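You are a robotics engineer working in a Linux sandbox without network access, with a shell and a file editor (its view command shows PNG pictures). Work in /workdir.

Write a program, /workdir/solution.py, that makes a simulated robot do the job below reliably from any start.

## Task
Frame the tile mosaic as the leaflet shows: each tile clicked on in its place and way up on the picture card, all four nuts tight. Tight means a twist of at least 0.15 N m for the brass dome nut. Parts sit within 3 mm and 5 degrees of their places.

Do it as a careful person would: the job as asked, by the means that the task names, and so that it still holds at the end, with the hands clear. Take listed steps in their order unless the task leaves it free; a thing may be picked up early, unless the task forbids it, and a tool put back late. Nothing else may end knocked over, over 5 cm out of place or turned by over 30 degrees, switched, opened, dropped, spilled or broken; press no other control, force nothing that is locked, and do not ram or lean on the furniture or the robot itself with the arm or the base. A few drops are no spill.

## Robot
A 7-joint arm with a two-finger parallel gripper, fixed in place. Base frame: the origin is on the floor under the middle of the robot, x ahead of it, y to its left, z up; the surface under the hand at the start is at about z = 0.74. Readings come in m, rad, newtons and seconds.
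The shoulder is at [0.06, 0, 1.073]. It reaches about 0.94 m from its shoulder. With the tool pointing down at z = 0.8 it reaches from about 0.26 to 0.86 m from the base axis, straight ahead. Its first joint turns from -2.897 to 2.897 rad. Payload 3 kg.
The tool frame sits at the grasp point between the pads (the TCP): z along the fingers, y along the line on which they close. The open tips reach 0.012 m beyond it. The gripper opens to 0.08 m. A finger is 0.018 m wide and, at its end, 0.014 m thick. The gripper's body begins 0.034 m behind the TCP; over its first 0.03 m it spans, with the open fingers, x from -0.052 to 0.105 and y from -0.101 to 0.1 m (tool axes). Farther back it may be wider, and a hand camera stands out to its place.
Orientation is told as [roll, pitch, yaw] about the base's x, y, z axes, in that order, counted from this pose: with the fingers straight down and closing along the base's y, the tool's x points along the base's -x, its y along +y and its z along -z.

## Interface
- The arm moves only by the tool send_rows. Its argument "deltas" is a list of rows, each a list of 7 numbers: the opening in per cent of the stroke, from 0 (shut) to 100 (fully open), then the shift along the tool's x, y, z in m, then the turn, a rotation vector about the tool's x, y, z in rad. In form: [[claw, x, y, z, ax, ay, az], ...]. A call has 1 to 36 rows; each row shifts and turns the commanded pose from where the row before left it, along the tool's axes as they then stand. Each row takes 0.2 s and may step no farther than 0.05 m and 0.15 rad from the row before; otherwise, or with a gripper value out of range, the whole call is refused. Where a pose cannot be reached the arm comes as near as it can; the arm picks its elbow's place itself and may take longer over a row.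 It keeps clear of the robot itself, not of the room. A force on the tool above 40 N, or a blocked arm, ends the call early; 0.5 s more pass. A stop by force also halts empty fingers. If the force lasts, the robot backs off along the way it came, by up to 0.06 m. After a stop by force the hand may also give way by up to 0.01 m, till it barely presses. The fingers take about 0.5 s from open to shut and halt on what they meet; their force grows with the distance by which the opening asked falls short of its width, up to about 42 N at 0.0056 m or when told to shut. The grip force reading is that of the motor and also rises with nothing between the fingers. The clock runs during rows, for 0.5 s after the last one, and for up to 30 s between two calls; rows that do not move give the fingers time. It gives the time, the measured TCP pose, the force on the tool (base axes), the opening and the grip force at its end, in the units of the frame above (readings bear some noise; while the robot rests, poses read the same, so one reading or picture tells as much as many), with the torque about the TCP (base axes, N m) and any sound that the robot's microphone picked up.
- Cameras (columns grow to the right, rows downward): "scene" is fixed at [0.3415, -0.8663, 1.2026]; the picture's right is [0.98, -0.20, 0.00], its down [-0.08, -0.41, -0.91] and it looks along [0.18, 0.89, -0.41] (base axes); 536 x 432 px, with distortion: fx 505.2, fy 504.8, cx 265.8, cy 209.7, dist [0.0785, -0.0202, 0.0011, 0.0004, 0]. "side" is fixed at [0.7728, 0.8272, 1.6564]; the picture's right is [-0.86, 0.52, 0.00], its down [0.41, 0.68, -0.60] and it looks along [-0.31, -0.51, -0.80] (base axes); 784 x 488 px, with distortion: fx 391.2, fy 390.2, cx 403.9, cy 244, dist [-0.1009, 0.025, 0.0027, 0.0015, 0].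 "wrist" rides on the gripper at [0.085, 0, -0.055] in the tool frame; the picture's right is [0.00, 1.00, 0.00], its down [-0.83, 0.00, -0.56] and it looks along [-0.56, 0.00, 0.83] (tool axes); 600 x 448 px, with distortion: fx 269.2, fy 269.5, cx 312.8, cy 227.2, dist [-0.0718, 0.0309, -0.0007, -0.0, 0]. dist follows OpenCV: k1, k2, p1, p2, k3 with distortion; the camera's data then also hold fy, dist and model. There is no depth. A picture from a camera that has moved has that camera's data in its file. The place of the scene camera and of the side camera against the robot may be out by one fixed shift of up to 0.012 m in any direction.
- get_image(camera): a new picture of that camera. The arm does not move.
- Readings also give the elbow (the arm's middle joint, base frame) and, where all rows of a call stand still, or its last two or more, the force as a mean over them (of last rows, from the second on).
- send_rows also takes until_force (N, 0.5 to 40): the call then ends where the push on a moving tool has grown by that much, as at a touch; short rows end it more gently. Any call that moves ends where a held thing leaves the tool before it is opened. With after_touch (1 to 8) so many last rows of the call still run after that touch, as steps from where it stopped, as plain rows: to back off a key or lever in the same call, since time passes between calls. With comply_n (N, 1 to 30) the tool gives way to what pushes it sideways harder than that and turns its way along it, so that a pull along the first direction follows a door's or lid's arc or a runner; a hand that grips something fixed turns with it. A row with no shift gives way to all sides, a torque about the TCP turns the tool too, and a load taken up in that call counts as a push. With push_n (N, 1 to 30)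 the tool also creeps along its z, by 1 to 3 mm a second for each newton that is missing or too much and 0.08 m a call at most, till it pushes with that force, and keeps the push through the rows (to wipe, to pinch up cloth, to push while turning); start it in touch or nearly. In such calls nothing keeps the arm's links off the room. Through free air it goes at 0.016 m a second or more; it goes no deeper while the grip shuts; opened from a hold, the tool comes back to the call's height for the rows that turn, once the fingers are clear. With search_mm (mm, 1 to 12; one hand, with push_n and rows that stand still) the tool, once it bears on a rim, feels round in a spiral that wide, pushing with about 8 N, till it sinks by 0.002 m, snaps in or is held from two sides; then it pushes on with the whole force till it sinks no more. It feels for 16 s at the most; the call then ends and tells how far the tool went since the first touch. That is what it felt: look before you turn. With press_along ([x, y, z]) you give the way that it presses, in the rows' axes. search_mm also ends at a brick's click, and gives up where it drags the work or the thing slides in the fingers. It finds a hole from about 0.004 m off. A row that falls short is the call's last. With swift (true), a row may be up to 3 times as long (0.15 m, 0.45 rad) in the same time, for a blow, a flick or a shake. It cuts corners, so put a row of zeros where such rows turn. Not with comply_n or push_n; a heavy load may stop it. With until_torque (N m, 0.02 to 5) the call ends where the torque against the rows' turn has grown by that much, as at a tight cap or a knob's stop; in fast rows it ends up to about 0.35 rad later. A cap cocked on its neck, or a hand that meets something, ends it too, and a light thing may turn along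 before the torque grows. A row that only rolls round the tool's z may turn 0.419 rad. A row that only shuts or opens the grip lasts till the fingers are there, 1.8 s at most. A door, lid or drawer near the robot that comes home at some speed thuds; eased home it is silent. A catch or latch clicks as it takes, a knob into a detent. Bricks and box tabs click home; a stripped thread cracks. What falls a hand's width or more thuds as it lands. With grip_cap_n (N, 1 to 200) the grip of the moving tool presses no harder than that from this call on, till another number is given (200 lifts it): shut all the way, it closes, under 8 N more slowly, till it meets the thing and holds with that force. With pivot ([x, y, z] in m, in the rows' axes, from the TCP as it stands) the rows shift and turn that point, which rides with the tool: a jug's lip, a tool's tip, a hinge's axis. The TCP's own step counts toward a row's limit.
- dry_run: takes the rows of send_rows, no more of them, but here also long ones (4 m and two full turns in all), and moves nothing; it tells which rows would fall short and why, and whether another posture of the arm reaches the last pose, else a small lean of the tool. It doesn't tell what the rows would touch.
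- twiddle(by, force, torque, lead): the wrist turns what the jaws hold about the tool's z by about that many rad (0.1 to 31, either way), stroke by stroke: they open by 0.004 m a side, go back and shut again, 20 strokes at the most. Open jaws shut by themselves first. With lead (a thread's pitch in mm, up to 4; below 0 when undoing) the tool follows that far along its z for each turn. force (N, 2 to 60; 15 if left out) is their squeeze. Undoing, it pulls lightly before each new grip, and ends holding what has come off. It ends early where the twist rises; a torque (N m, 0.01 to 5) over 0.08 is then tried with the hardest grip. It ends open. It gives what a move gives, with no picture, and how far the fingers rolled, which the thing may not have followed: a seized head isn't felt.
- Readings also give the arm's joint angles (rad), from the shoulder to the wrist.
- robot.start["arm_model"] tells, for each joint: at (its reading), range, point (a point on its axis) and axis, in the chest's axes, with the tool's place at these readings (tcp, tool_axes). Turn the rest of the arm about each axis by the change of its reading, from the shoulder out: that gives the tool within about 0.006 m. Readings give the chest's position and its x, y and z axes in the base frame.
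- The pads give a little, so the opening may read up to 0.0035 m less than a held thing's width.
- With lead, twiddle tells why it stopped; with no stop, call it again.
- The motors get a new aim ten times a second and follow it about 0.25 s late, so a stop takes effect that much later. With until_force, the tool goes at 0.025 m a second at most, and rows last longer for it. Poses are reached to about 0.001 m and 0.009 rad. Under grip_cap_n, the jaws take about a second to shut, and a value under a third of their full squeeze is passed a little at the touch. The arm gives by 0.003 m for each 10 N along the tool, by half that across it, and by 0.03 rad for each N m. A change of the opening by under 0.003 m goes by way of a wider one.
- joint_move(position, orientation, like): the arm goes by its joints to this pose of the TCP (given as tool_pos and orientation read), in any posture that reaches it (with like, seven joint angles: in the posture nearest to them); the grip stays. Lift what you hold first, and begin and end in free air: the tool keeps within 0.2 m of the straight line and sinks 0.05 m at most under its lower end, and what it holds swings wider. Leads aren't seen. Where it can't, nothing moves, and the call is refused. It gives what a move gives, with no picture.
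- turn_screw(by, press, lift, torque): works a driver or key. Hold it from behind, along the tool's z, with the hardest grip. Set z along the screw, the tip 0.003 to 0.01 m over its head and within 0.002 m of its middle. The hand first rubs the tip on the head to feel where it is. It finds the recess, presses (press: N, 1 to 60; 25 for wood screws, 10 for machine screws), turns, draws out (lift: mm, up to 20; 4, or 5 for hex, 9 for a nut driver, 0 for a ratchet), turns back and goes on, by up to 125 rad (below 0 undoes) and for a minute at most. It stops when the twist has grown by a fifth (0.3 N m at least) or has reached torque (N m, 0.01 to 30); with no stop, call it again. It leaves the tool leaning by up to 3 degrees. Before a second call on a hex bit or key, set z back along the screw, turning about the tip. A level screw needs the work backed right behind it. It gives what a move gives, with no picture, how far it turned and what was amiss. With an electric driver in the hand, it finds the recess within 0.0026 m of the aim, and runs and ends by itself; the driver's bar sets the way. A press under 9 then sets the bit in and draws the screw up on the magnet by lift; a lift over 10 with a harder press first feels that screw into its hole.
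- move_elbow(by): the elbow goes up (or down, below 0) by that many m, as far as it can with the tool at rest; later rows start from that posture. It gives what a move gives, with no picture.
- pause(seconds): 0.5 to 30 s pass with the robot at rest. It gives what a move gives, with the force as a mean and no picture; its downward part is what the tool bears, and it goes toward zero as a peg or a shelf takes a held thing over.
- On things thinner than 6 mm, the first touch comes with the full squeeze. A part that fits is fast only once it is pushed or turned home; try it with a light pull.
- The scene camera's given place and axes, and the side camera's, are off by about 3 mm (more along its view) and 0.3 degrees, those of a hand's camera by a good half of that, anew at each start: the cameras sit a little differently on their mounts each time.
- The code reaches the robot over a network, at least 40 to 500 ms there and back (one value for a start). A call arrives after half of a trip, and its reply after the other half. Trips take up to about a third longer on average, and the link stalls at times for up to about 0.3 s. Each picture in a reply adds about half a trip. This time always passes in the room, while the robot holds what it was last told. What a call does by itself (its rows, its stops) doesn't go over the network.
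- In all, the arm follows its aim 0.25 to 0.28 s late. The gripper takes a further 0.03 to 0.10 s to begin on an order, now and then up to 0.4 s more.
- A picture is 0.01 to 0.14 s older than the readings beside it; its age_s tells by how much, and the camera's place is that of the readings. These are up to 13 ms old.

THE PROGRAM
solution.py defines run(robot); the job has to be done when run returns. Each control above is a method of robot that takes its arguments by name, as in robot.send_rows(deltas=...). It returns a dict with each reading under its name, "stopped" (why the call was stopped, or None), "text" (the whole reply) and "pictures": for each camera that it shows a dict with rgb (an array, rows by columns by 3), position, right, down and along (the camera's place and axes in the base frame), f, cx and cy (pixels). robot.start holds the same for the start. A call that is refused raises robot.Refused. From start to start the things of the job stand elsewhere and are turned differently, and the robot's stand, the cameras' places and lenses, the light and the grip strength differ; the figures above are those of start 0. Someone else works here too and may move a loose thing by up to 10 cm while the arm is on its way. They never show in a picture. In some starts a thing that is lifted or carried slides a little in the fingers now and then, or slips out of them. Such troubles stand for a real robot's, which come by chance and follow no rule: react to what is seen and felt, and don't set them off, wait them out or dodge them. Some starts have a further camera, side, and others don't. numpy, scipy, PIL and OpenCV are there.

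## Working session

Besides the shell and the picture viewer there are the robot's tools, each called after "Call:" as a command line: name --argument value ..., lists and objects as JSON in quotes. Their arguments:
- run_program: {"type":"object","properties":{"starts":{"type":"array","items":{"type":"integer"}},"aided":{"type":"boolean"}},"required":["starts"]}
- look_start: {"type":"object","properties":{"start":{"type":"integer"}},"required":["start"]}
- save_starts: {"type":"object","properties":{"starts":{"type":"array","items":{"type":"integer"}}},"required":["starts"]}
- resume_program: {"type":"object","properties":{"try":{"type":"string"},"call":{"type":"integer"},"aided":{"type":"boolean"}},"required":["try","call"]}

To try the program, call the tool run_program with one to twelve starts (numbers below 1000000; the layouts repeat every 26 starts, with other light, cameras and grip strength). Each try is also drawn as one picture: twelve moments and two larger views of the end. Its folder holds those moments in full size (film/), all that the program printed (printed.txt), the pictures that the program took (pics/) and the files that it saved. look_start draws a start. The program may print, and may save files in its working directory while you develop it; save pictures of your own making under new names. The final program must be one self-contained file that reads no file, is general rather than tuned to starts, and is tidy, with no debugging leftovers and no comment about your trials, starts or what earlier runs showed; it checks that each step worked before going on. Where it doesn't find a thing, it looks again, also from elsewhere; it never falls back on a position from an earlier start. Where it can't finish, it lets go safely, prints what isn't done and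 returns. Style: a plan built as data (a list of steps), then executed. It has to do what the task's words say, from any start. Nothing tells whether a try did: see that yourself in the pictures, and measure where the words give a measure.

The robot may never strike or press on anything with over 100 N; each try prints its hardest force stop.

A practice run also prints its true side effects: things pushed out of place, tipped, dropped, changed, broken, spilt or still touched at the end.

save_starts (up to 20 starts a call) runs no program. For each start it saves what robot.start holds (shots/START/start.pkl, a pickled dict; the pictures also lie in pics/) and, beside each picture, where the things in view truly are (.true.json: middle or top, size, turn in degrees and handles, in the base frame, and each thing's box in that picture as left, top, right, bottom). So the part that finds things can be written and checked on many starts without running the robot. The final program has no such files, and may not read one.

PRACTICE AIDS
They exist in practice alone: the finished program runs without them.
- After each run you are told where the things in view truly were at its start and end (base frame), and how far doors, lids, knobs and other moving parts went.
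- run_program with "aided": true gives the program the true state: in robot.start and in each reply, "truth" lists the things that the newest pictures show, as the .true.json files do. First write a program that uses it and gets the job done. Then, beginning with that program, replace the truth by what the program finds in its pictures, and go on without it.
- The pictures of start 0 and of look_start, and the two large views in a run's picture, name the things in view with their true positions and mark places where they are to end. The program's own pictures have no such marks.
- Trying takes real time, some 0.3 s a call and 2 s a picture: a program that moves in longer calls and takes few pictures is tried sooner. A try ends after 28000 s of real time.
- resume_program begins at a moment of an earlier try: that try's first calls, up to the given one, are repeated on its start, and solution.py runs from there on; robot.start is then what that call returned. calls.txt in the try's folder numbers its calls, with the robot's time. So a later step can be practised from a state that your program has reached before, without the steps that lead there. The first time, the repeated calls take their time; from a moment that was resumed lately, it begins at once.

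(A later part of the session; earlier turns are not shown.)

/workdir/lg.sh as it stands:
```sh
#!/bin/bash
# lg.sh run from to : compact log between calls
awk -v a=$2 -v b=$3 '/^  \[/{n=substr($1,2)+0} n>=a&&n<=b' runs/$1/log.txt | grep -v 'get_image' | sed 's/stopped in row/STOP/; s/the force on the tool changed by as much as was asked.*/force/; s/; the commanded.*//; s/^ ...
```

```bash
cd /workdir && cat src/e_bench.py src/z_dev.py; cat rs.sh mk.sh sm.sh t45.py; ls runs/038_start218 | head -50
```

```text
# ---------------------------------------------------------------- the work place

class Bench:
    """What is known of the table: the board, the parts on and beside it, the bare places and the stands behind."""
    XS, YS = span(0.72, CELL), span(0.4, CELL)
    STAND_SLOPE, STAND_HEIGHT = 0.44, 0.29

    def __init__(self, board):
        self.frame = flat_pose(*board[:3, 3], yaw_of(board))    # stays as it is; its y points away from the robot
        self.board = board
        self.fitted = {}                                        # place -> part, in the board's frame
        self.loose = []
        self.misses = []                                        # poses of the tool at which a part could not be taken
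        self.doubted = []                                       # spots at which a part was seen but could not be had
        self.matcher = None
        self.bare = np.zeros((len(self.YS), len(self.XS)), bool)
        self.table = self.bare.copy()
        self.stand_foot = np.full(len(self.XS), 0.125)

    def board_solid(self):
        """The board with all that is on it, in its own frame."""
        blocks = [BOARD_BLOCK]
        blocks += [((x, y, top / 2), (side, side, top)) for x, y in STUDS
                   for side, top in ((STUD_SIDE, STUD_TOP), (PLINTH_SIDE, SEAT_HEIGHT))]
        blocks += [((x, y, BOLT_TOP / 2), (0.006, 0.006, BOLT_TOP)) for x, y in BOLTS]
        return ([(pose(centre), np.array(size) / 2) for centre, size in blocks]
                + [block for part in self.fitted.values() for block in part.solid()])

    def solid(self, *left_out):
        """All that a finger might meet, but for the table, the stands and the loose parts that are left out."""
        return ([(self.frame @ pose(centre), np.array(size) / 2) for centre, size in CLEATS]
                + [(self.board @ frame, half) for frame, half in self.board_solid()]
                + [block for part in self.loose if part not in left_out for block in part.solid()])

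    def parts(self):
        return [part.moved(self.board) for part in self.fitted.values()] + self.loose

    def board_edges(self):
        tiles = {place.cell: part for place, part in self.fitted.items() if place.kind is TILE}
        return np.vstack([BOARD_EDGES] + [moved_edges(tiles[cell].pose, TILE.edges) if cell in tiles
                                          else moved_edges(pose((x, y, SEAT_HEIGHT)), STUD_EDGES)
                                          for cell, (x, y) in enumerate(STUDS)])

    def measure_board(self, views, spread=(0.002, 0.002, 0, 0, 0, 0.01), reaches=(0.003, 0.0015, 0.001), held=None):
        """Fit the board anew, for it has play in its jig; returns the share of its edges that the views confirm."""
        solid = self.board_solid() + (held.moved(inverse(self.board)).solid() if held else [])
        change, support = fit_edges(views, self.board_edges(), lambda x, view: inverse(view.camera) @ self.board @ nudge(x),
                                    spread, reaches, solid)
        if support > 0.4:
            self.board = self.board @ nudge(change)
        return support

    def stand_clearance(self, points):
        """How far the points stay in front of the leaflet and the card, which lean away from the board."""
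        x, y, z = apply(inverse(self.frame), points).T
        gap = np.interp(x, self.XS, self.stand_foot) + self.STAND_SLOPE * z - y
        return np.maximum(gap, z - self.STAND_HEIGHT).min()

    def resample(self, view, height):
        """The view laid on a level raster: colours, tints against the table's, and what is in sight."""
        rgb, seen = view.colours(plane(self.frame, self.XS, self.YS, height), CELL)
        x, y = np.meshgrid(np.abs(self.XS), self.YS)
        table = seen & (x < 0.55) & (y > -0.24) & (y < 0.125) & ((x > 0.215) | (y < -0.115))
        tints = tint(rgb)
        return rgb, tints - np.median(tints[table] if table.any() else tints[seen], axis=0), seen

    def spot_of(self, part):
        return apply(inverse(self.frame), part.middle())[:2]

    def cells(self, points):
        """Rows and columns of points in the raster."""
        x, y, _ = apply(inverse(self.frame), points).T
        return tuple(np.clip(np.round((values - axis[0]) / CELL).astype(int), 0, len(axis) - 1)
                     for values, axis in ((y, self.YS), (x, self.XS)))

    def relief(self):
        """Raster of the heights of the board and of the parts that are known."""
        heights = np.zeros(self.table.shape, np.float32)
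        blocks = [apply(frame, lattice(*zip(-half, half))) for frame, half in self.solid()]
        for corners in sorted(blocks, key=lambda corners: corners[:, 2].max()):
            rim = cv2.convexHull(np.int32(self.cells(corners)[::-1]).T.copy())
            cv2.fillConvexPoly(heights, rim, corners[:, 2].max() - self.frame[2, 3])
        return heights

    def map_table(self, views):
        """Note where the table shows bare, and where the stands rise from it."""
        for view in views:
            _, tints, seen = self.resample(view, 0)
            self.bare |= seen & (np.abs(box_mean(tints, 3) - (0, 0.05, -0.1)) < (0.07, 0.1, 0.5)).all(-1)
        _, labels, sizes, _ = cv2.connectedComponentsWithStats(cv2.morphologyEx(np.uint8(self.bare), cv2.MORPH_OPEN, disc(2)))
        table = (labels > 0) & (sizes[labels, cv2.CC_STAT_AREA] * CELL ** 2 > 0.015)
        stands = cv2.morphologyEx(np.uint8(~table & (self.YS > 0.12)[:, None]), cv2.MORPH_OPEN, np.ones((39, 21), np.uint8))
        on_table = table[(self.YS > -0.2) & (self.YS < 0.12)].mean(0) > 0.1
        foot = np.where(stands.any(0) & (on_table | (np.abs(self.XS) < 0.4)), self.YS[stands.argmax(0)], self.YS[-1])
        self.stand_foot = cv2.erode(foot[None], np.ones((1, 15), np.uint8))[0]
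        self.table |= table

    def spot_parts(self, view):
        """Rough poses of the parts that the view shows, as if they lay on the table."""
        rgb, tints, seen = self.resample(view, TILE_HEIGHT)
        seen = seen & (self.YS[:, None] < self.stand_foot)
        eye = apply(inverse(self.frame), view.camera[:3, 3])

        def lying(kind, height, row, column, yaw, *more):
            spot = np.array([self.XS[0] + CELL * column, self.YS[0] + CELL * row, TILE_HEIGHT])
            x, y, _ = eye + (spot - eye) * (eye[2] - height) / (eye[2] - TILE_HEIGHT)
            return Part(kind, self.frame @ flat_pose(x, y, 0, yaw), *more)

        return ([lying(TILE, TILE_HEIGHT, *tile) for tile in self.matcher.spot(rgb, cv2.erode(np.uint8(seen), disc(11)) > 0)]
                + [lying(kind, 0.012, *rail) for kind, *rail in spot_rails(brownness(tints), seen)]
                + [lying(NUT, 0.008, *nut) for nut in spot_nuts(brassiness(tints), cv2.erode(np.uint8(seen), disc(6)))])

    def doubts(self, part):
        return sum(np.linalg.norm(part.middle() - spot) < 0.012 for spot in self.doubted)

    def lacking(self, kind):
        """How many parts of this kind are neither on the board nor known to lie about."""
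        return kind.count - sum(part.kind is kind for part in [*self.fitted.values(), *self.loose])

    def take_stock(self, views):
        """Add to the loose parts those that the views show, where their edges bear them out and nothing else is."""
        spotted = [(part, view) for view in views for part in self.spot_parts(view)]
        for part, view in sorted(spotted, key=lambda pair: (KINDS.index(pair[0].kind), -pair[0].quality)):
            known = [other.cell for other in [*self.fitted.values(), *self.loose] if other.kind is TILE]
            core = part.moved(pose((0, 0, 0.006))).footprint(-0.008)
            if not self.lacking(part.kind) or part.cell in known or distance_to(self.solid(), core).min() < 0.001:
                continue
            found = measure([view], part, reaches=(0.006, 0.004, 0.002, 0.001))
            if found.quality > max(0.3, {TILE: 2.2 - 2 * part.quality, NUT: 0.5}.get(part.kind, 1.1 - part.quality)):
                self.loose.append(found)
                under = np.zeros(self.table.shape, np.uint8)
                under[self.cells(found.footprint())] = 1
                self.table |= cv2.dilate(under, disc(9)) > 0

    def lying_flat(self, part):
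        """The part set level on the table if that is how it lies, as is likely where it has nothing to lean on; else None."""
        flat = Part(part.kind, flat_pose(*part.middle()[:2], self.frame[2, 3], yaw_of(part.pose)), part.quality, part.cell)
        around = flat.moved(pose((0, 0, 0.006))).footprint()
        slack = 2 if min(distance_to(self.solid(), around).min(), self.stand_clearance(around)) > 0.005 else 1
        level = tilt_of(part.pose) < slack * (0.35 if part.kind is NUT else 0.1)
        return flat if level and part.pose[2, 3] < self.frame[2, 3] + slack * 0.004 else None

    def seat_under(self, part, place):
        """The part's pose on the board if it sits in the place, be it a nut that is not screwed down; else None."""
        on_board = inverse(self.board) @ part.pose
        if part.kind is NUT:
            height = on_board[2, 3] - place.seat[2, 3]
            on_bolt = apart(on_board, place.seat) < 0.003 and tilt_of(on_board) < 0.25 and height < THREAD_LENGTH + 0.002
            return raised(place.seat, np.clip(height, 0, THREAD_LENGTH)) if on_bolt else None
        misses = [(seat, inverse(seat) @ on_board) for seat in place.seats()]
        return next((seat for seat, miss in misses
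                     if np.linalg.norm(miss[:3, 3]) < 0.003 and np.linalg.norm(turn_of(miss)) < 0.08), None)

    def bears(self, part):
        """Whether there is table or jig under the part."""
        under = part.footprint(0.01)
        jig = (np.abs(apply(inverse(self.frame), under)[:, :2]) < np.array(BOARD_SIZE[:2]) / 2 + 0.03).all(1)
        return (self.table[self.cells(under)] | jig).mean() > 0.9

    def has_room(self, part, margin):
        """Whether the part could lie there, on the table and clear of everything else by the margin."""
        around = part.moved(pose((0, 0, 0.006))).footprint(margin)
        return (self.table[self.cells(around)].mean() > 0.97 and self.stand_clearance(around) > 0.02
                and distance_to(self.solid(), around).min() > 0.005)




# ================= dev hooks
import gzip, sys, pickle, time, traceback
np.set_printoptions(precision=4, suppress=True, linewidth=220)
_LOG = []
def _short(k, a):
    d = dict(a)
    if 'deltas' in d:
        r = np.array(d.pop('deltas')); d['n'] = len(r); d['claw'] = round(r[-1, 0] * .8, 1); d['sum'] = np.round(r[:, 1:4].sum(0) * 1e3, 1)
    return k[:4] + ' ' + ' '.join(f'{x}={y}' for x, y in d.items())
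class Rec:
    def __init__(s, robot):
        s.r = robot; s.start = robot.start; s.Refused = robot.Refused; s.n = 0
        _LOG.append(('start', {}, s.strip(robot.start)))
    def strip(s, r):
        r = dict(r); r['pictures'] = {k: {a: b for a, b in v.items() if a != 'rgb'} for k, v in r.get('pictures', {}).items()}; return r
    def __getattr__(s, k):
        def f(**a):
            l = getattr(s.r, k)(**a); s.n += 1
            _LOG.append((k, a, s.strip(l)))
            if 'tool_pos' in l:
                ex = {k: v for k, v in l.items() if k not in ['stopped', 'text', 't', 'tool_pos', 'orientation', 'force', 'moment', 'width', 'grip_force', 'joint angles', 'elbow', "joints allow a turn about the tool's z of", 'chest position', 'chest axes', 'pictures', 'truth', 'arm_model', 'stops so far', 'mean force'] and not k.startswith('stopped')}
                print(f'  [{s.n}]', _short(k, a), '| t', l['t'], l['tool_pos'], l['orientation'], 'F', l.get('mean force', l['force']), 'M', l['moment'], 'w', l['width'], (l['stopped'] or '')[:90], ex or '')
            else:
                print(f'  [{s.n}]', k)
                for t in l.get('truth', []):
                    if t.get('tilt', 0) > 4: print('  TILT', t['name'], t['centre'], t['yaw'], t['tilt'])
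            return l
        return f
def devrun(robot, fn):
    out = sys.stdout; sys.stdout = open('log.txt', 'w'); t = time.time()
    try: fn(Rec(robot))
    except Exception: traceback.print_exc(file=sys.stdout); out.write(traceback.format_exc()[-600:])
    finally:
        print('real', time.time() - t); sys.stdout.close(); sys.stdout = out; pickle.dump(_LOG, open('rec.pkl', 'wb'))
        for line in open('log.txt'):
            if line.startswith('!'): out.write(line[:260])
_attempt = attempt
def snapshot(job, what):
    b = job.bench; plain = lambda p: (p.kind.name, p.pose, p.cell)
    pickle.dump(dict(what=what, eye=vars(job.eye), clicks=job.arm.clicks, claw=job.arm.claw, done=[st.what for st in job.done], stray=plain(job.held.moved(job.arm.tool)) if job.held else job.stray and plain(job.stray), matcher=job.bench.matcher.cells,
                     bench={k: v for k, v in vars(b).items() if isinstance(v, np.ndarray)}, loose=[plain(p) for p in b.loose],
                     fitted={k.name: plain(p) for k, p in b.fitted.items()}), gzip.open(f'state_{job.arm.robot.n}.pkz', 'wb'))
def attempt(job, step):
    print('STEP', step.what, job.arm.robot.n)
    if job.bench and job.bench.matcher and not job.arm.load: snapshot(job, step.what)
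    return _attempt(job, step)
_init = TileMatcher.__init__
def _keep(s, cells): _init(s, cells); s.cells = cells
TileMatcher.__init__ = _keep
def restore(robot, path):
    s = pickle.load(gzip.open(path)); job = Job(robot); plan = build_plan(); vars(job.eye).update(s['eye'])
    kinds = {k.name: k for k in KINDS}; places = {st.place.name: st.place for st in plan if st.place}
    b = job.bench = Bench(s['bench']['frame']); vars(b).update(s['bench']); b.matcher = TileMatcher(s['matcher'])
    b.loose = [Part(kinds[k], p, 1, c) for k, p, c in s['loose']]
    b.fitted = {places[n]: Part(kinds[k], p, 1, c) for n, (k, p, c) in s['fitted'].items()}
    job.done = set(plan[:[st.what for st in plan].index(s['what'])]); job.arm.clicks = s['clicks']; job.arm.claw = s['claw']
    if s.get('stray'): k, p, c = s['stray']; job.stray = Part(kinds[k], p, 1, c); b.loose = [q for q in b.loose if np.abs(q.pose - p).max() > 1e-9]
    return job, plan
_run = run
def run(robot): devrun(robot, _run)
#!/bin/bash
# rs.sh run call "stop step" : build a solution that resumes from a state
[ -f runs/$1/state_$2.pkz ] || { echo NO STATE; ls runs/$1/*.pkz; exit 1; }
cat > ex25.py <<F
def fn(robot):
    job,plan=restore(robot,'/workdir/runs/$1/state_$2.pkz'); names=[s.what for s in plan]
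    execute(job,plan[:names.index('$3') if '$3' in names else None])
def run(robot): devrun(robot,fn)
F
./mk.sh ex25.py
#!/bin/bash
# builds solution.py (with dev hooks unless "final")
cd /workdir; cat src/[a-y]_*.py > core.py
if [ "$1" == final ]; then cp core.py solution.py; else cat core.py src/z_dev.py $1 > solution.py; fi
#!/bin/bash
# sm.sh run : summary of a run's log
grep -E "^(STEP|!|grasp|stray|release|press|Traceback|[A-Za-z]*Error)|heard.*(pop|thud)" runs/$1/log.txt | sed -E 's/^  (\[[0-9]+\]).*(\{.*)/\1 \2/; s/^grasp .* (True|False) (None|\[.*\]) ([0-9.]+) \[.*\] (\[.*\]) [0-9.]+$/  g \1 \2 \3 \4/; s/ +/ /g' | awk '/^STEP/{s=$0;next} /^ g True None 0\.[0-4]/{next} /^release 0.0 /{next} {if(s){print s;s=""} print}' | cut -c1-${2:-120}
from drops import *
import sys
def st(path):
    eye,b,places=state(path); s=pickle.load(gzip.open(path)); kinds={k.name:k for k in KINDS}
    return eye,b,places,s
if __name__=='__main__':
    eye,b,places,s=st('runs/021_start117/state_420.pkz')
    k,p,c=s['stray']; print(k,p,len(b.loose))
    part=Part(SHORT_RAIL,p); b.loose.append(part)
    print([(f[:3,2],sz) for f,sz in stances(part)])
    G=list(grips_on(part,b.frame[2,3],(0,.3),[(0,0)])); print(len(G),sum(usable(b,t) for t,_,_ in G))
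    print([finger_room(b.solid(part),t,w+.018) for t,w,_ in G[:3]])
    print([(q.kind.name,np.round(apply(inverse(b.frame),q.middle()),3)) for q in b.loose])
    for t,w,c in G[:1]+G[20:21]: print(t[:3,3],hand_angles(t),reach_left(t),reach_left(raised(t,HOVER)),b.stand_clearance(apply(t,HAND)),roll_of(t))
    print(np.round(b.stand_foot[360::12],3))
    for n in (18,20,14,16,22):
        try: print(n,np.round(st(f'runs/021_start117/state_{n}.pkz')[1].stand_foot[360::12],3))
        except Exception: pass
    cv2.imwrite('v/a.png',np.uint8(np.dstack([b.bare,b.table,b.YS[:,None]>b.stand_foot])*200)[::-1])
calls.txt
film
film.png
log.txt
pics
printed.txt
rec.pkl
solution.py
state_112.pkz
state_118.pkz
state_126.pkz
state_132.pkz
state_138.pkz
state_14.pkz
state_20.pkz
state_250.pkz
state_257.pkz
state_263.pkz
state_269.pkz
state_35.pkz
state_51.pkz
state_67.pkz
state_83.pkz
state_97.pkz
```

```bash
cd /workdir && cat src/a_base.py | head -130; ./lg.sh 038_start218 112 126 220
```

```text
"""Frame the tile mosaic: click the tiles on as the picture card shows, lay the rails, tighten the nuts.

All seeing is done with the wrist camera. Things are spotted in top-down resamplings of its pictures and then
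measured by fitting their edges. Poses are 4 x 4 matrices; a part's origin is the middle of its underside.
"""
import contextlib
import itertools
from dataclasses import dataclass

import cv2
import numpy as np
from scipy.optimize import linear_sum_assignment
from scipy.spatial.transform import Rotation


# ---------------------------------------------------------------- geometry

def pose(position=(0, 0, 0), turn=(0, 0, 0)):
    """Pose from a position and a rotation vector or matrix."""
    result = np.eye(4)
    result[:3, :3] = turn if np.ndim(turn) == 2 else Rotation.from_rotvec(turn).as_matrix()
    result[:3, 3] = position
    return result


def flat_pose(x, y, z, yaw=0.0):
    return pose((x, y, z), (0, 0, yaw))


def nudge(change):
    return pose(change[:3], change[3:6])


def raised(frame, height):
    return pose((0, 0, height)) @ frame


def inverse(frame):
    return pose(-frame[:3, :3].T @ frame[:3, 3], frame[:3, :3].T)


def apply(frame, points):
    return np.asarray(points) @ frame[:3, :3].T + frame[:3, 3]


def turn_of(frame):
    return Rotation.from_matrix(frame[:3, :3]).as_rotvec()


def yaw_of(frame):
    return np.arctan2(frame[1, 0], frame[0, 0])


def tilt_of(frame):
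    return np.arccos(np.clip(frame[2, 2], -1, 1))


def wrap(angle, period=2 * np.pi):
    return (angle + period / 2) % period - period / 2


def apart(a, b):
    """Horizontal distance between two poses."""
    return np.hypot(*(a[:2, 3] - b[:2, 3]))


def unit(vectors):
    return vectors / (np.linalg.norm(vectors, axis=-1, keepdims=True) + 1e-12)


def lattice(*axes):
    """All combinations of the values given for each coordinate, one to a row."""
    return np.stack(np.meshgrid(*axes, indexing="ij"), -1).reshape(-1, len(axes))


def span(half, step):
    """Values a step apart from -half to half, with zero among them."""
    count = int(round(half / step))
    return np.arange(-count, count + 1) * step


# ---------------------------------------------------------------- the robot

SHOULDER = np.array([0.06, 0.0, 1.073])
ARM_FOLDED, ARM_LENGTH = 0.213, 0.7194      # shoulder to wrist
WRIST_BACK, WRIST_ASIDE = 0.207, 0.088
ROLL_RANGE = (-2.07, 3.64)          # of the hand about its axis, from where the camera faces the arm
TOOL_DOWN = np.diag([-1.0, 1.0, -1.0])
STROKE = 0.08
TIP, FINGER_WIDTH, FINGER_THICKNESS = 0.012, 0.018, 0.0145
GENTLE_GRIP, FULL_GRIP = 24, 200            # N
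LEAST_OPENING = 0.0033                      # the jaws make a smaller change by way of a much wider one
CAMERA_TILT = 0.597
CAMERA = pose((0.085, 0, -0.055), (0, -CAMERA_TILT, 0)) @ pose(turn=(0, 0, np.pi / 2))
HAND = np.vstack([lattice([-0.035, 0.035], [-0.102, -0.05, 0, 0.05, 0.102], [-0.034, -0.11]),
                  lattice([-0.052, 0.07, 0.105], [-0.03, 0, 0.03], [-0.034, -0.08]),
                  lattice([-0.06, 0.06], [-0.06, 0.06], [-0.19, -0.27])])


# ---------------------------------------------------------------- the kit

TABLE_GUESS = 0.74
BOARD_SIZE = (0.39, 0.192, 0.012)
BOARD_BLOCK = ((0, 0, BOARD_SIZE[2] / 2), BOARD_SIZE)
CLEATS = ([((x, y, 0.005), (length, 0.012, 0.01)) for x, length in ((-0.069, 0.06), (0, 0.024), (0.069, 0.06))
           for y in (-0.102, 0.102)] + [((x, 0, 0.005), (0.012, 0.06, 0.01)) for x in (-0.201, 0.201)])
PITCH, PLINTH_SIDE, STUD_SIDE, SEAT_HEIGHT, STUD_TOP = 0.066, 0.034, 0.024, 0.018, 0.024
STUDS = [(PITCH * (column - 2), PITCH * (0.5 - row)) for row in range(2) for column in range(5)]
BOLT_X, BOLT_Y, BOLT_TOP = 0.184, 0.085, 0.041
BOLTS = [(-BOLT_X, -BOLT_Y), (BOLT_X, BOLT_Y), (BOLT_X, -BOLT_Y), (-BOLT_X, BOLT_Y)]
TILE_SIDE, TILE_HEIGHT = 0.05, 0.012
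RAIL_WIDTH, RAIL_HEIGHT, HOLE_RADIUS = 0.022, 0.02, 0.004
NUT_PROFILE = [(0.0105, 0), (0.0109, 0.0004)] + [(0.0109 * np.cos(a), 0.01 + 0.005 * np.sin(a))
                                                 for a in np.linspace(0, np.pi / 2, 7)]
THREAD_PITCH, THREAD_LENGTH = 0.001, 0.006


def prism_edges(profile, width, step, bevel):
    """Samples on the bevelled edges of an anticlockwise (x, z) profile drawn out along y.

    Each holds a point, its tangent and the normals of the two faces that meet there.
    """
    corners = [np.array([x, 0, z]) for x, z in profile]
    across = np.array([0, 1.0, 0])
    samples = []

    def add(start, end, normal, other):
        length = np.linalg.norm(end - start)
        for share in np.linspace(0.002 / length, 1 - 0.002 / length, max(2, int(length / step))):
            samples.append([start + share * (end - start) - bevel * (normal + other), unit(end - start), normal, other])
confirm tile 1 of the bottom row 0.99 [ 0.0262 -0.4202  0.4289] [12.8312  0.3859 -0.5314]
STEP click on tile 3 of the bottom row 112
grasp tile 3 of the bottom row False None 1.7 [0.9026 0.0101 0.757 ] [2.2689 0.7    0.    ] 0.068
[113] n=23 claw=80.0 sum=[ 231.7 -439.2  139.4] | t 255.8 [0.9028 0.0114 0.833] [0.005 0.7 2.274] F [0.43 0.13 0.16] M [0.0 0.01 0.01] w 0.08  
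close 0.89 [-0.4752 -1.132   0.    ]
[115] n=5 claw=68.0 sum=[-32.4   2.4  40.8] | t 258.1 [0.903 0.0085 0.7804] [-0.005 0.7 2.286] F [0.14 -0.2 -0.37] M [0.01 -0.01 0.01] w 0.0681  
[116] n=3 claw=68.0 sum=[-0.3  0.7 -1. ] | t 259.5 [0.9014 0.0081 0.7804] [-0.005 0.7 2.295] F [-0.13 -0.03 -0.18] M [0.01 -0.01 -0.01] w 0.0681  
[117] until_force=6 n=8 claw=68.0 sum=[-15.1   0.1  17.9] | t 261.9 [0.9021 0.0089 0.7574] [-0.005 0.7 2.295] F [-0.8 -0.1 0.1] M [-0.02 -0.02 -0.03] w 0.0681  
[118] grip_cap_n=24 n=1 claw=0.0 sum=[0. 0. 0.] | t 264.7 [0.902 0.009 0.7574] [-0.005 0.7 2.295] F [-0.03 0.15 -0.06] M [0.01 -0.01 -0.01] w 0.0006  
! click on tile 3 of the bottom row: the jaws shut to 0.001 m not on the tile
STEP click on tile 3 of the bottom row 118
[119] n=1 claw=6.6 sum=[0. 0. 0.] | t 265.9 [0.9021 0.009 0.7574] [-0.005 0.7 2.295] F [-0.32 0.1 -0.23] M [-0.01 -0.01 0.02] w 0.0069  
[120] n=7 claw=6.6 sum=[ 44.8  -0.3 -53.2] | t 268.1 [0.9018 0.0084 0.8277] [-0.005 0.7 2.295] F [-0.3 0.0 -0.6] M [-0.01 0.0 -0.01] w 0.0069  
[121] n=23 claw=80.0 sum=[ 111.5   92.5 -242.6] | t 273.6 [0.7856 -0.0084 1.0895] [-0.002 -0.004 -0.007] F [-0.04 0.03 0.13] M [-0.01 -0.01 -0.01] w 0.0797  
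[123] n=12 claw=80.0 sum=[170.  288.5  21.2] | t 277.2 [0.5627 0.2475 1.1019] [0.007 0.506 0.457] F [-0.72 0.36 0.16] M [0.02 -0.01 -0.03] w 0.0797  
[125] n=15 claw=80.0 sum=[-64.2 447.1 -25.5] | t 281.5 [0.2733 0.6077 1.1077] [-0.004 0.304 1.237] F [-0.15 0.09 0.15] M [0.0 -0.03 0.01] w 0.0797  
! click on tile 3 of the bottom row: the tile cannot be gripped where it lies
STEP click on tile 3 of the bottom row 126
```

View /workdir/runs/038_start218/film.png

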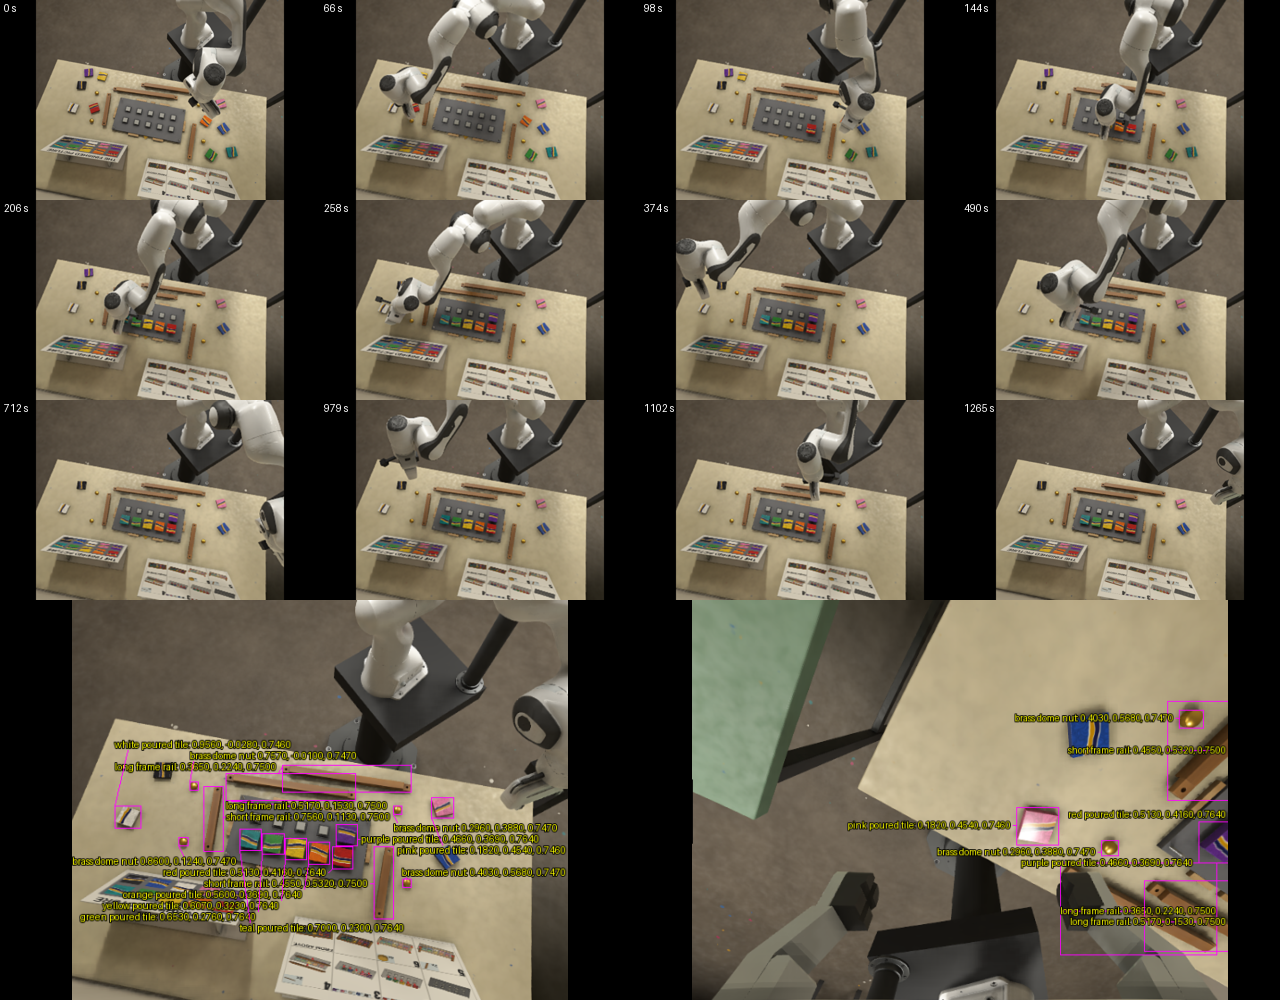

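```bash
cd /workdir; ./sm.sh 038_start232 160; echo; ./sm.sh 038_start214 160; grep -n "STEP tighten" runs/038_start232/log.txt runs/038_start214/log.txt; sed -n 130,281p src/a_base.py | grep -n -A14 "def footprint"
```

```text
STEP click on tile 4 of the top row 68
 g False None 0.6 [-2.1971 0.3 0. ]
stray 0.95 [-461.4605 -178.9981 6.0583] 0.0 False True
STEP click on tile 5 of the top row 108
 g False None 0.7 [ 1.1052 -0.35 0. ]
stray 0.92 [-461.0963 -179.9903 7.2968] 0.04 False True
STEP click on tile 3 of the bottom row 164
 g True None 0.68 [1.9786 0. 0. ]
press 6 7
STEP click on tile 2 of the bottom row 206
 g True None 1.31 [3.0897 0. 0. ]
release 0.002806955476509506 0.0028
press 8 9
STEP click on tile 4 of the bottom row 228
 g True None 1.32 [-3.0252 0. 0. ]
release None 0.0
[243] {'heard': 'pop'}
press 9 10
press 9 10
press 9 10
STEP lay the top rail 262
 g True None 0.64 [1.5689 0. 0. ]
release 0.010979936855571477 0.0289
STEP lay the bottom rail 283
 g True None 0.81 [1.5267 0. 0. ]
release 0.009885319231916179 0.0287
STEP lay the left rail 303
 g True None 0.54 [-2.9968 0. 0. ]
release 0.012979989429527645 0.019
STEP lay the right rail 325
 g True None 0.51 [2.9254 0. 0. ]
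release 0.01079116068609258 0.0186
STEP tighten the bottom left nut 363
! tighten the bottom left nut: the nut does not come tight
STEP put on the bottom right nut 519
 g True None 0.66 [0.5241 0. 0. ]
STEP put on the top left nut 589
 g False None 0.3 [-0.8751 0.15 -0. ]
stray 0.95 [ 281.2246 -138.4885 7.704 ] 0.02 False True
STEP tighten the top left nut 627
! tighten the top left nut: the nut does not come tight
STEP look the mosaic over 692
! The mosaic is framed.

STEP click on tile 1 of the top row 20
 g True None 0.95 [-0.8549 0. 0. ]
STEP click on tile 2 of the top row 38
 g True None 2.38 [1.061 0. 0. ]
release 0.0024745203325593013 0.0025
press 1 2
STEP click on tile 4 of the top row 76
! click on tile 4 of the top row: the part has slipped from the jaws
STEP click on tile 4 of the top row 85
stray 0.94 [-378.3207 -204.7405 6.4408] 3.13 False False
 g False None 0.98 [-1.8078 -0.35 0.0051]
stray 0.89 [-301.2614 -200.255 25.0374] 1.57 False False
 g False None 1.3 [-0.8557 -0.35 -0.0007]
stray 0.95 [-298.0974 -198.2478 7.1639] 3.1 False False
 g False None 0.99 [ 0.5239 -0.35 -0.0104]
! click on tile 4 of the top row: a finger met something beside the tile
STEP click on tile 4 of the top row 150
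stray 1.0 [-264.726 -164.8724 7.2223] 3.1 False False
 g False None 1.51 [ 0.5185 -0.35 -0.0127]
stray 0.87 [-281.3386 -200.5112 25.0229] 1.57 False False
 g False None 0.7 [-0.3466 -0.35 -0.0007]
stray 0.95 [-299.2023 -198.5533 6.396 ] 0.01 False True
! click on tile 4 of the top row: the part has slipped from the jaws
STEP click on tile 4 of the top row 209
stray 0.94 [-269.6953 -181.6656 7.3155] 0.05 False True
STEP click on tile 2 of the bottom row 302
 g True None 1.33 [2.8121 0. 0. ]
release None 0.0
[318] {'heard': 'pop'}
press 8 9
press 8 9
press 8 9
STEP click on tile 4 of the bottom row 332
 g False None 2.56 [-3.0372 0.7 0. ]
stray 0.96 [-361.1802 -54.0752 7.5347] 0.05 False True
 g True None 1.43 [1.6713 0. 0. ]
release 0.002710024225780213 0.0027
press 9 10
STEP lay the top rail 378
 g True None 0.6 [1.5761 0. 0. ]
release 0.012805802340228812 0.0286
STEP lay the bottom rail 399
 g True None 0.89 [1.6237 0. 0. ]
release 0.011774075556222625 0.0294
STEP lay the left rail 420
 g True None 1.27 [-3.14 0. 0. ]
release 0.007819470009008466 0.0195
STEP lay the right rail 440
 g True None 0.71 [0.2576 0. 0. ]
! lay the right rail: the part has slipped from the jaws
STEP lay the right rail 451
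stray 0.92 [336.9242 -38.8409 10.2137] 0.01 False True
 g True None 0.63 [0.088 0. 0. ]
release 0.01185984424013286 0.0188
STEP put on the top left nut 708
 g False None 0.3 [ 1.2184 -0.15 0. ]
stray 0.94 [-319.1776 -16.3706 7.7065] 0.02 False True
STEP tighten the top left nut 742
! tighten the top left nut: the nut does not come tight
STEP look the mosaic over 810
! The mosaic is framed.
runs/038_start232/log.txt:533:STEP tighten the bottom left nut 363
runs/038_start232/log.txt:570:STEP tighten the bottom left nut 397
runs/038_start232/log.txt:643:STEP tighten the top right nut 455
runs/038_start232/log.txt:732:STEP tighten the bottom right nut 534
runs/038_start232/log.txt:841:STEP tighten the top left nut 627
runs/038_start232/log.txt:878:STEP tighten the top left nut 661
runs/038_start214/log.txt:725:STEP tighten the bottom left nut 506
runs/038_start214/log.txt:806:STEP tighten the top right nut 577
runs/038_start214/log.txt:891:STEP tighten the bottom right nut 652
runs/038_start214/log.txt:997:STEP tighten the top left nut 742
runs/038_start214/log.txt:1045:STEP tighten the top left nut 787
78:    def footprint(self, margin=0.0):
79-        """Points spread over its underside, made wider by the margin."""
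80-        halves = np.array(self.kind.size[:2]) / 2 + margin
81-        return apply(self.pose, lattice(*(np.linspace(-half, half, int(half / 0.005) + 2) for half in halves), [0]))
82-
83-    def core(self):
84-        """Points that lie deeper inside it than it is ever measured amiss."""
85-        centre, size = self.kind.blocks[0]
86-        halves = np.array(size) / 2 - 0.005
87-        return apply(self.pose, centre + lattice(*(np.linspace(-half, half, int(half / 0.003) + 2) for half in halves)))
88-
89-    def solid(self):
90-        return [(self.pose @ pose(centre), np.array(size) / 2) for centre, size in self.kind.blocks]
91-
92-    def corners(self):
```

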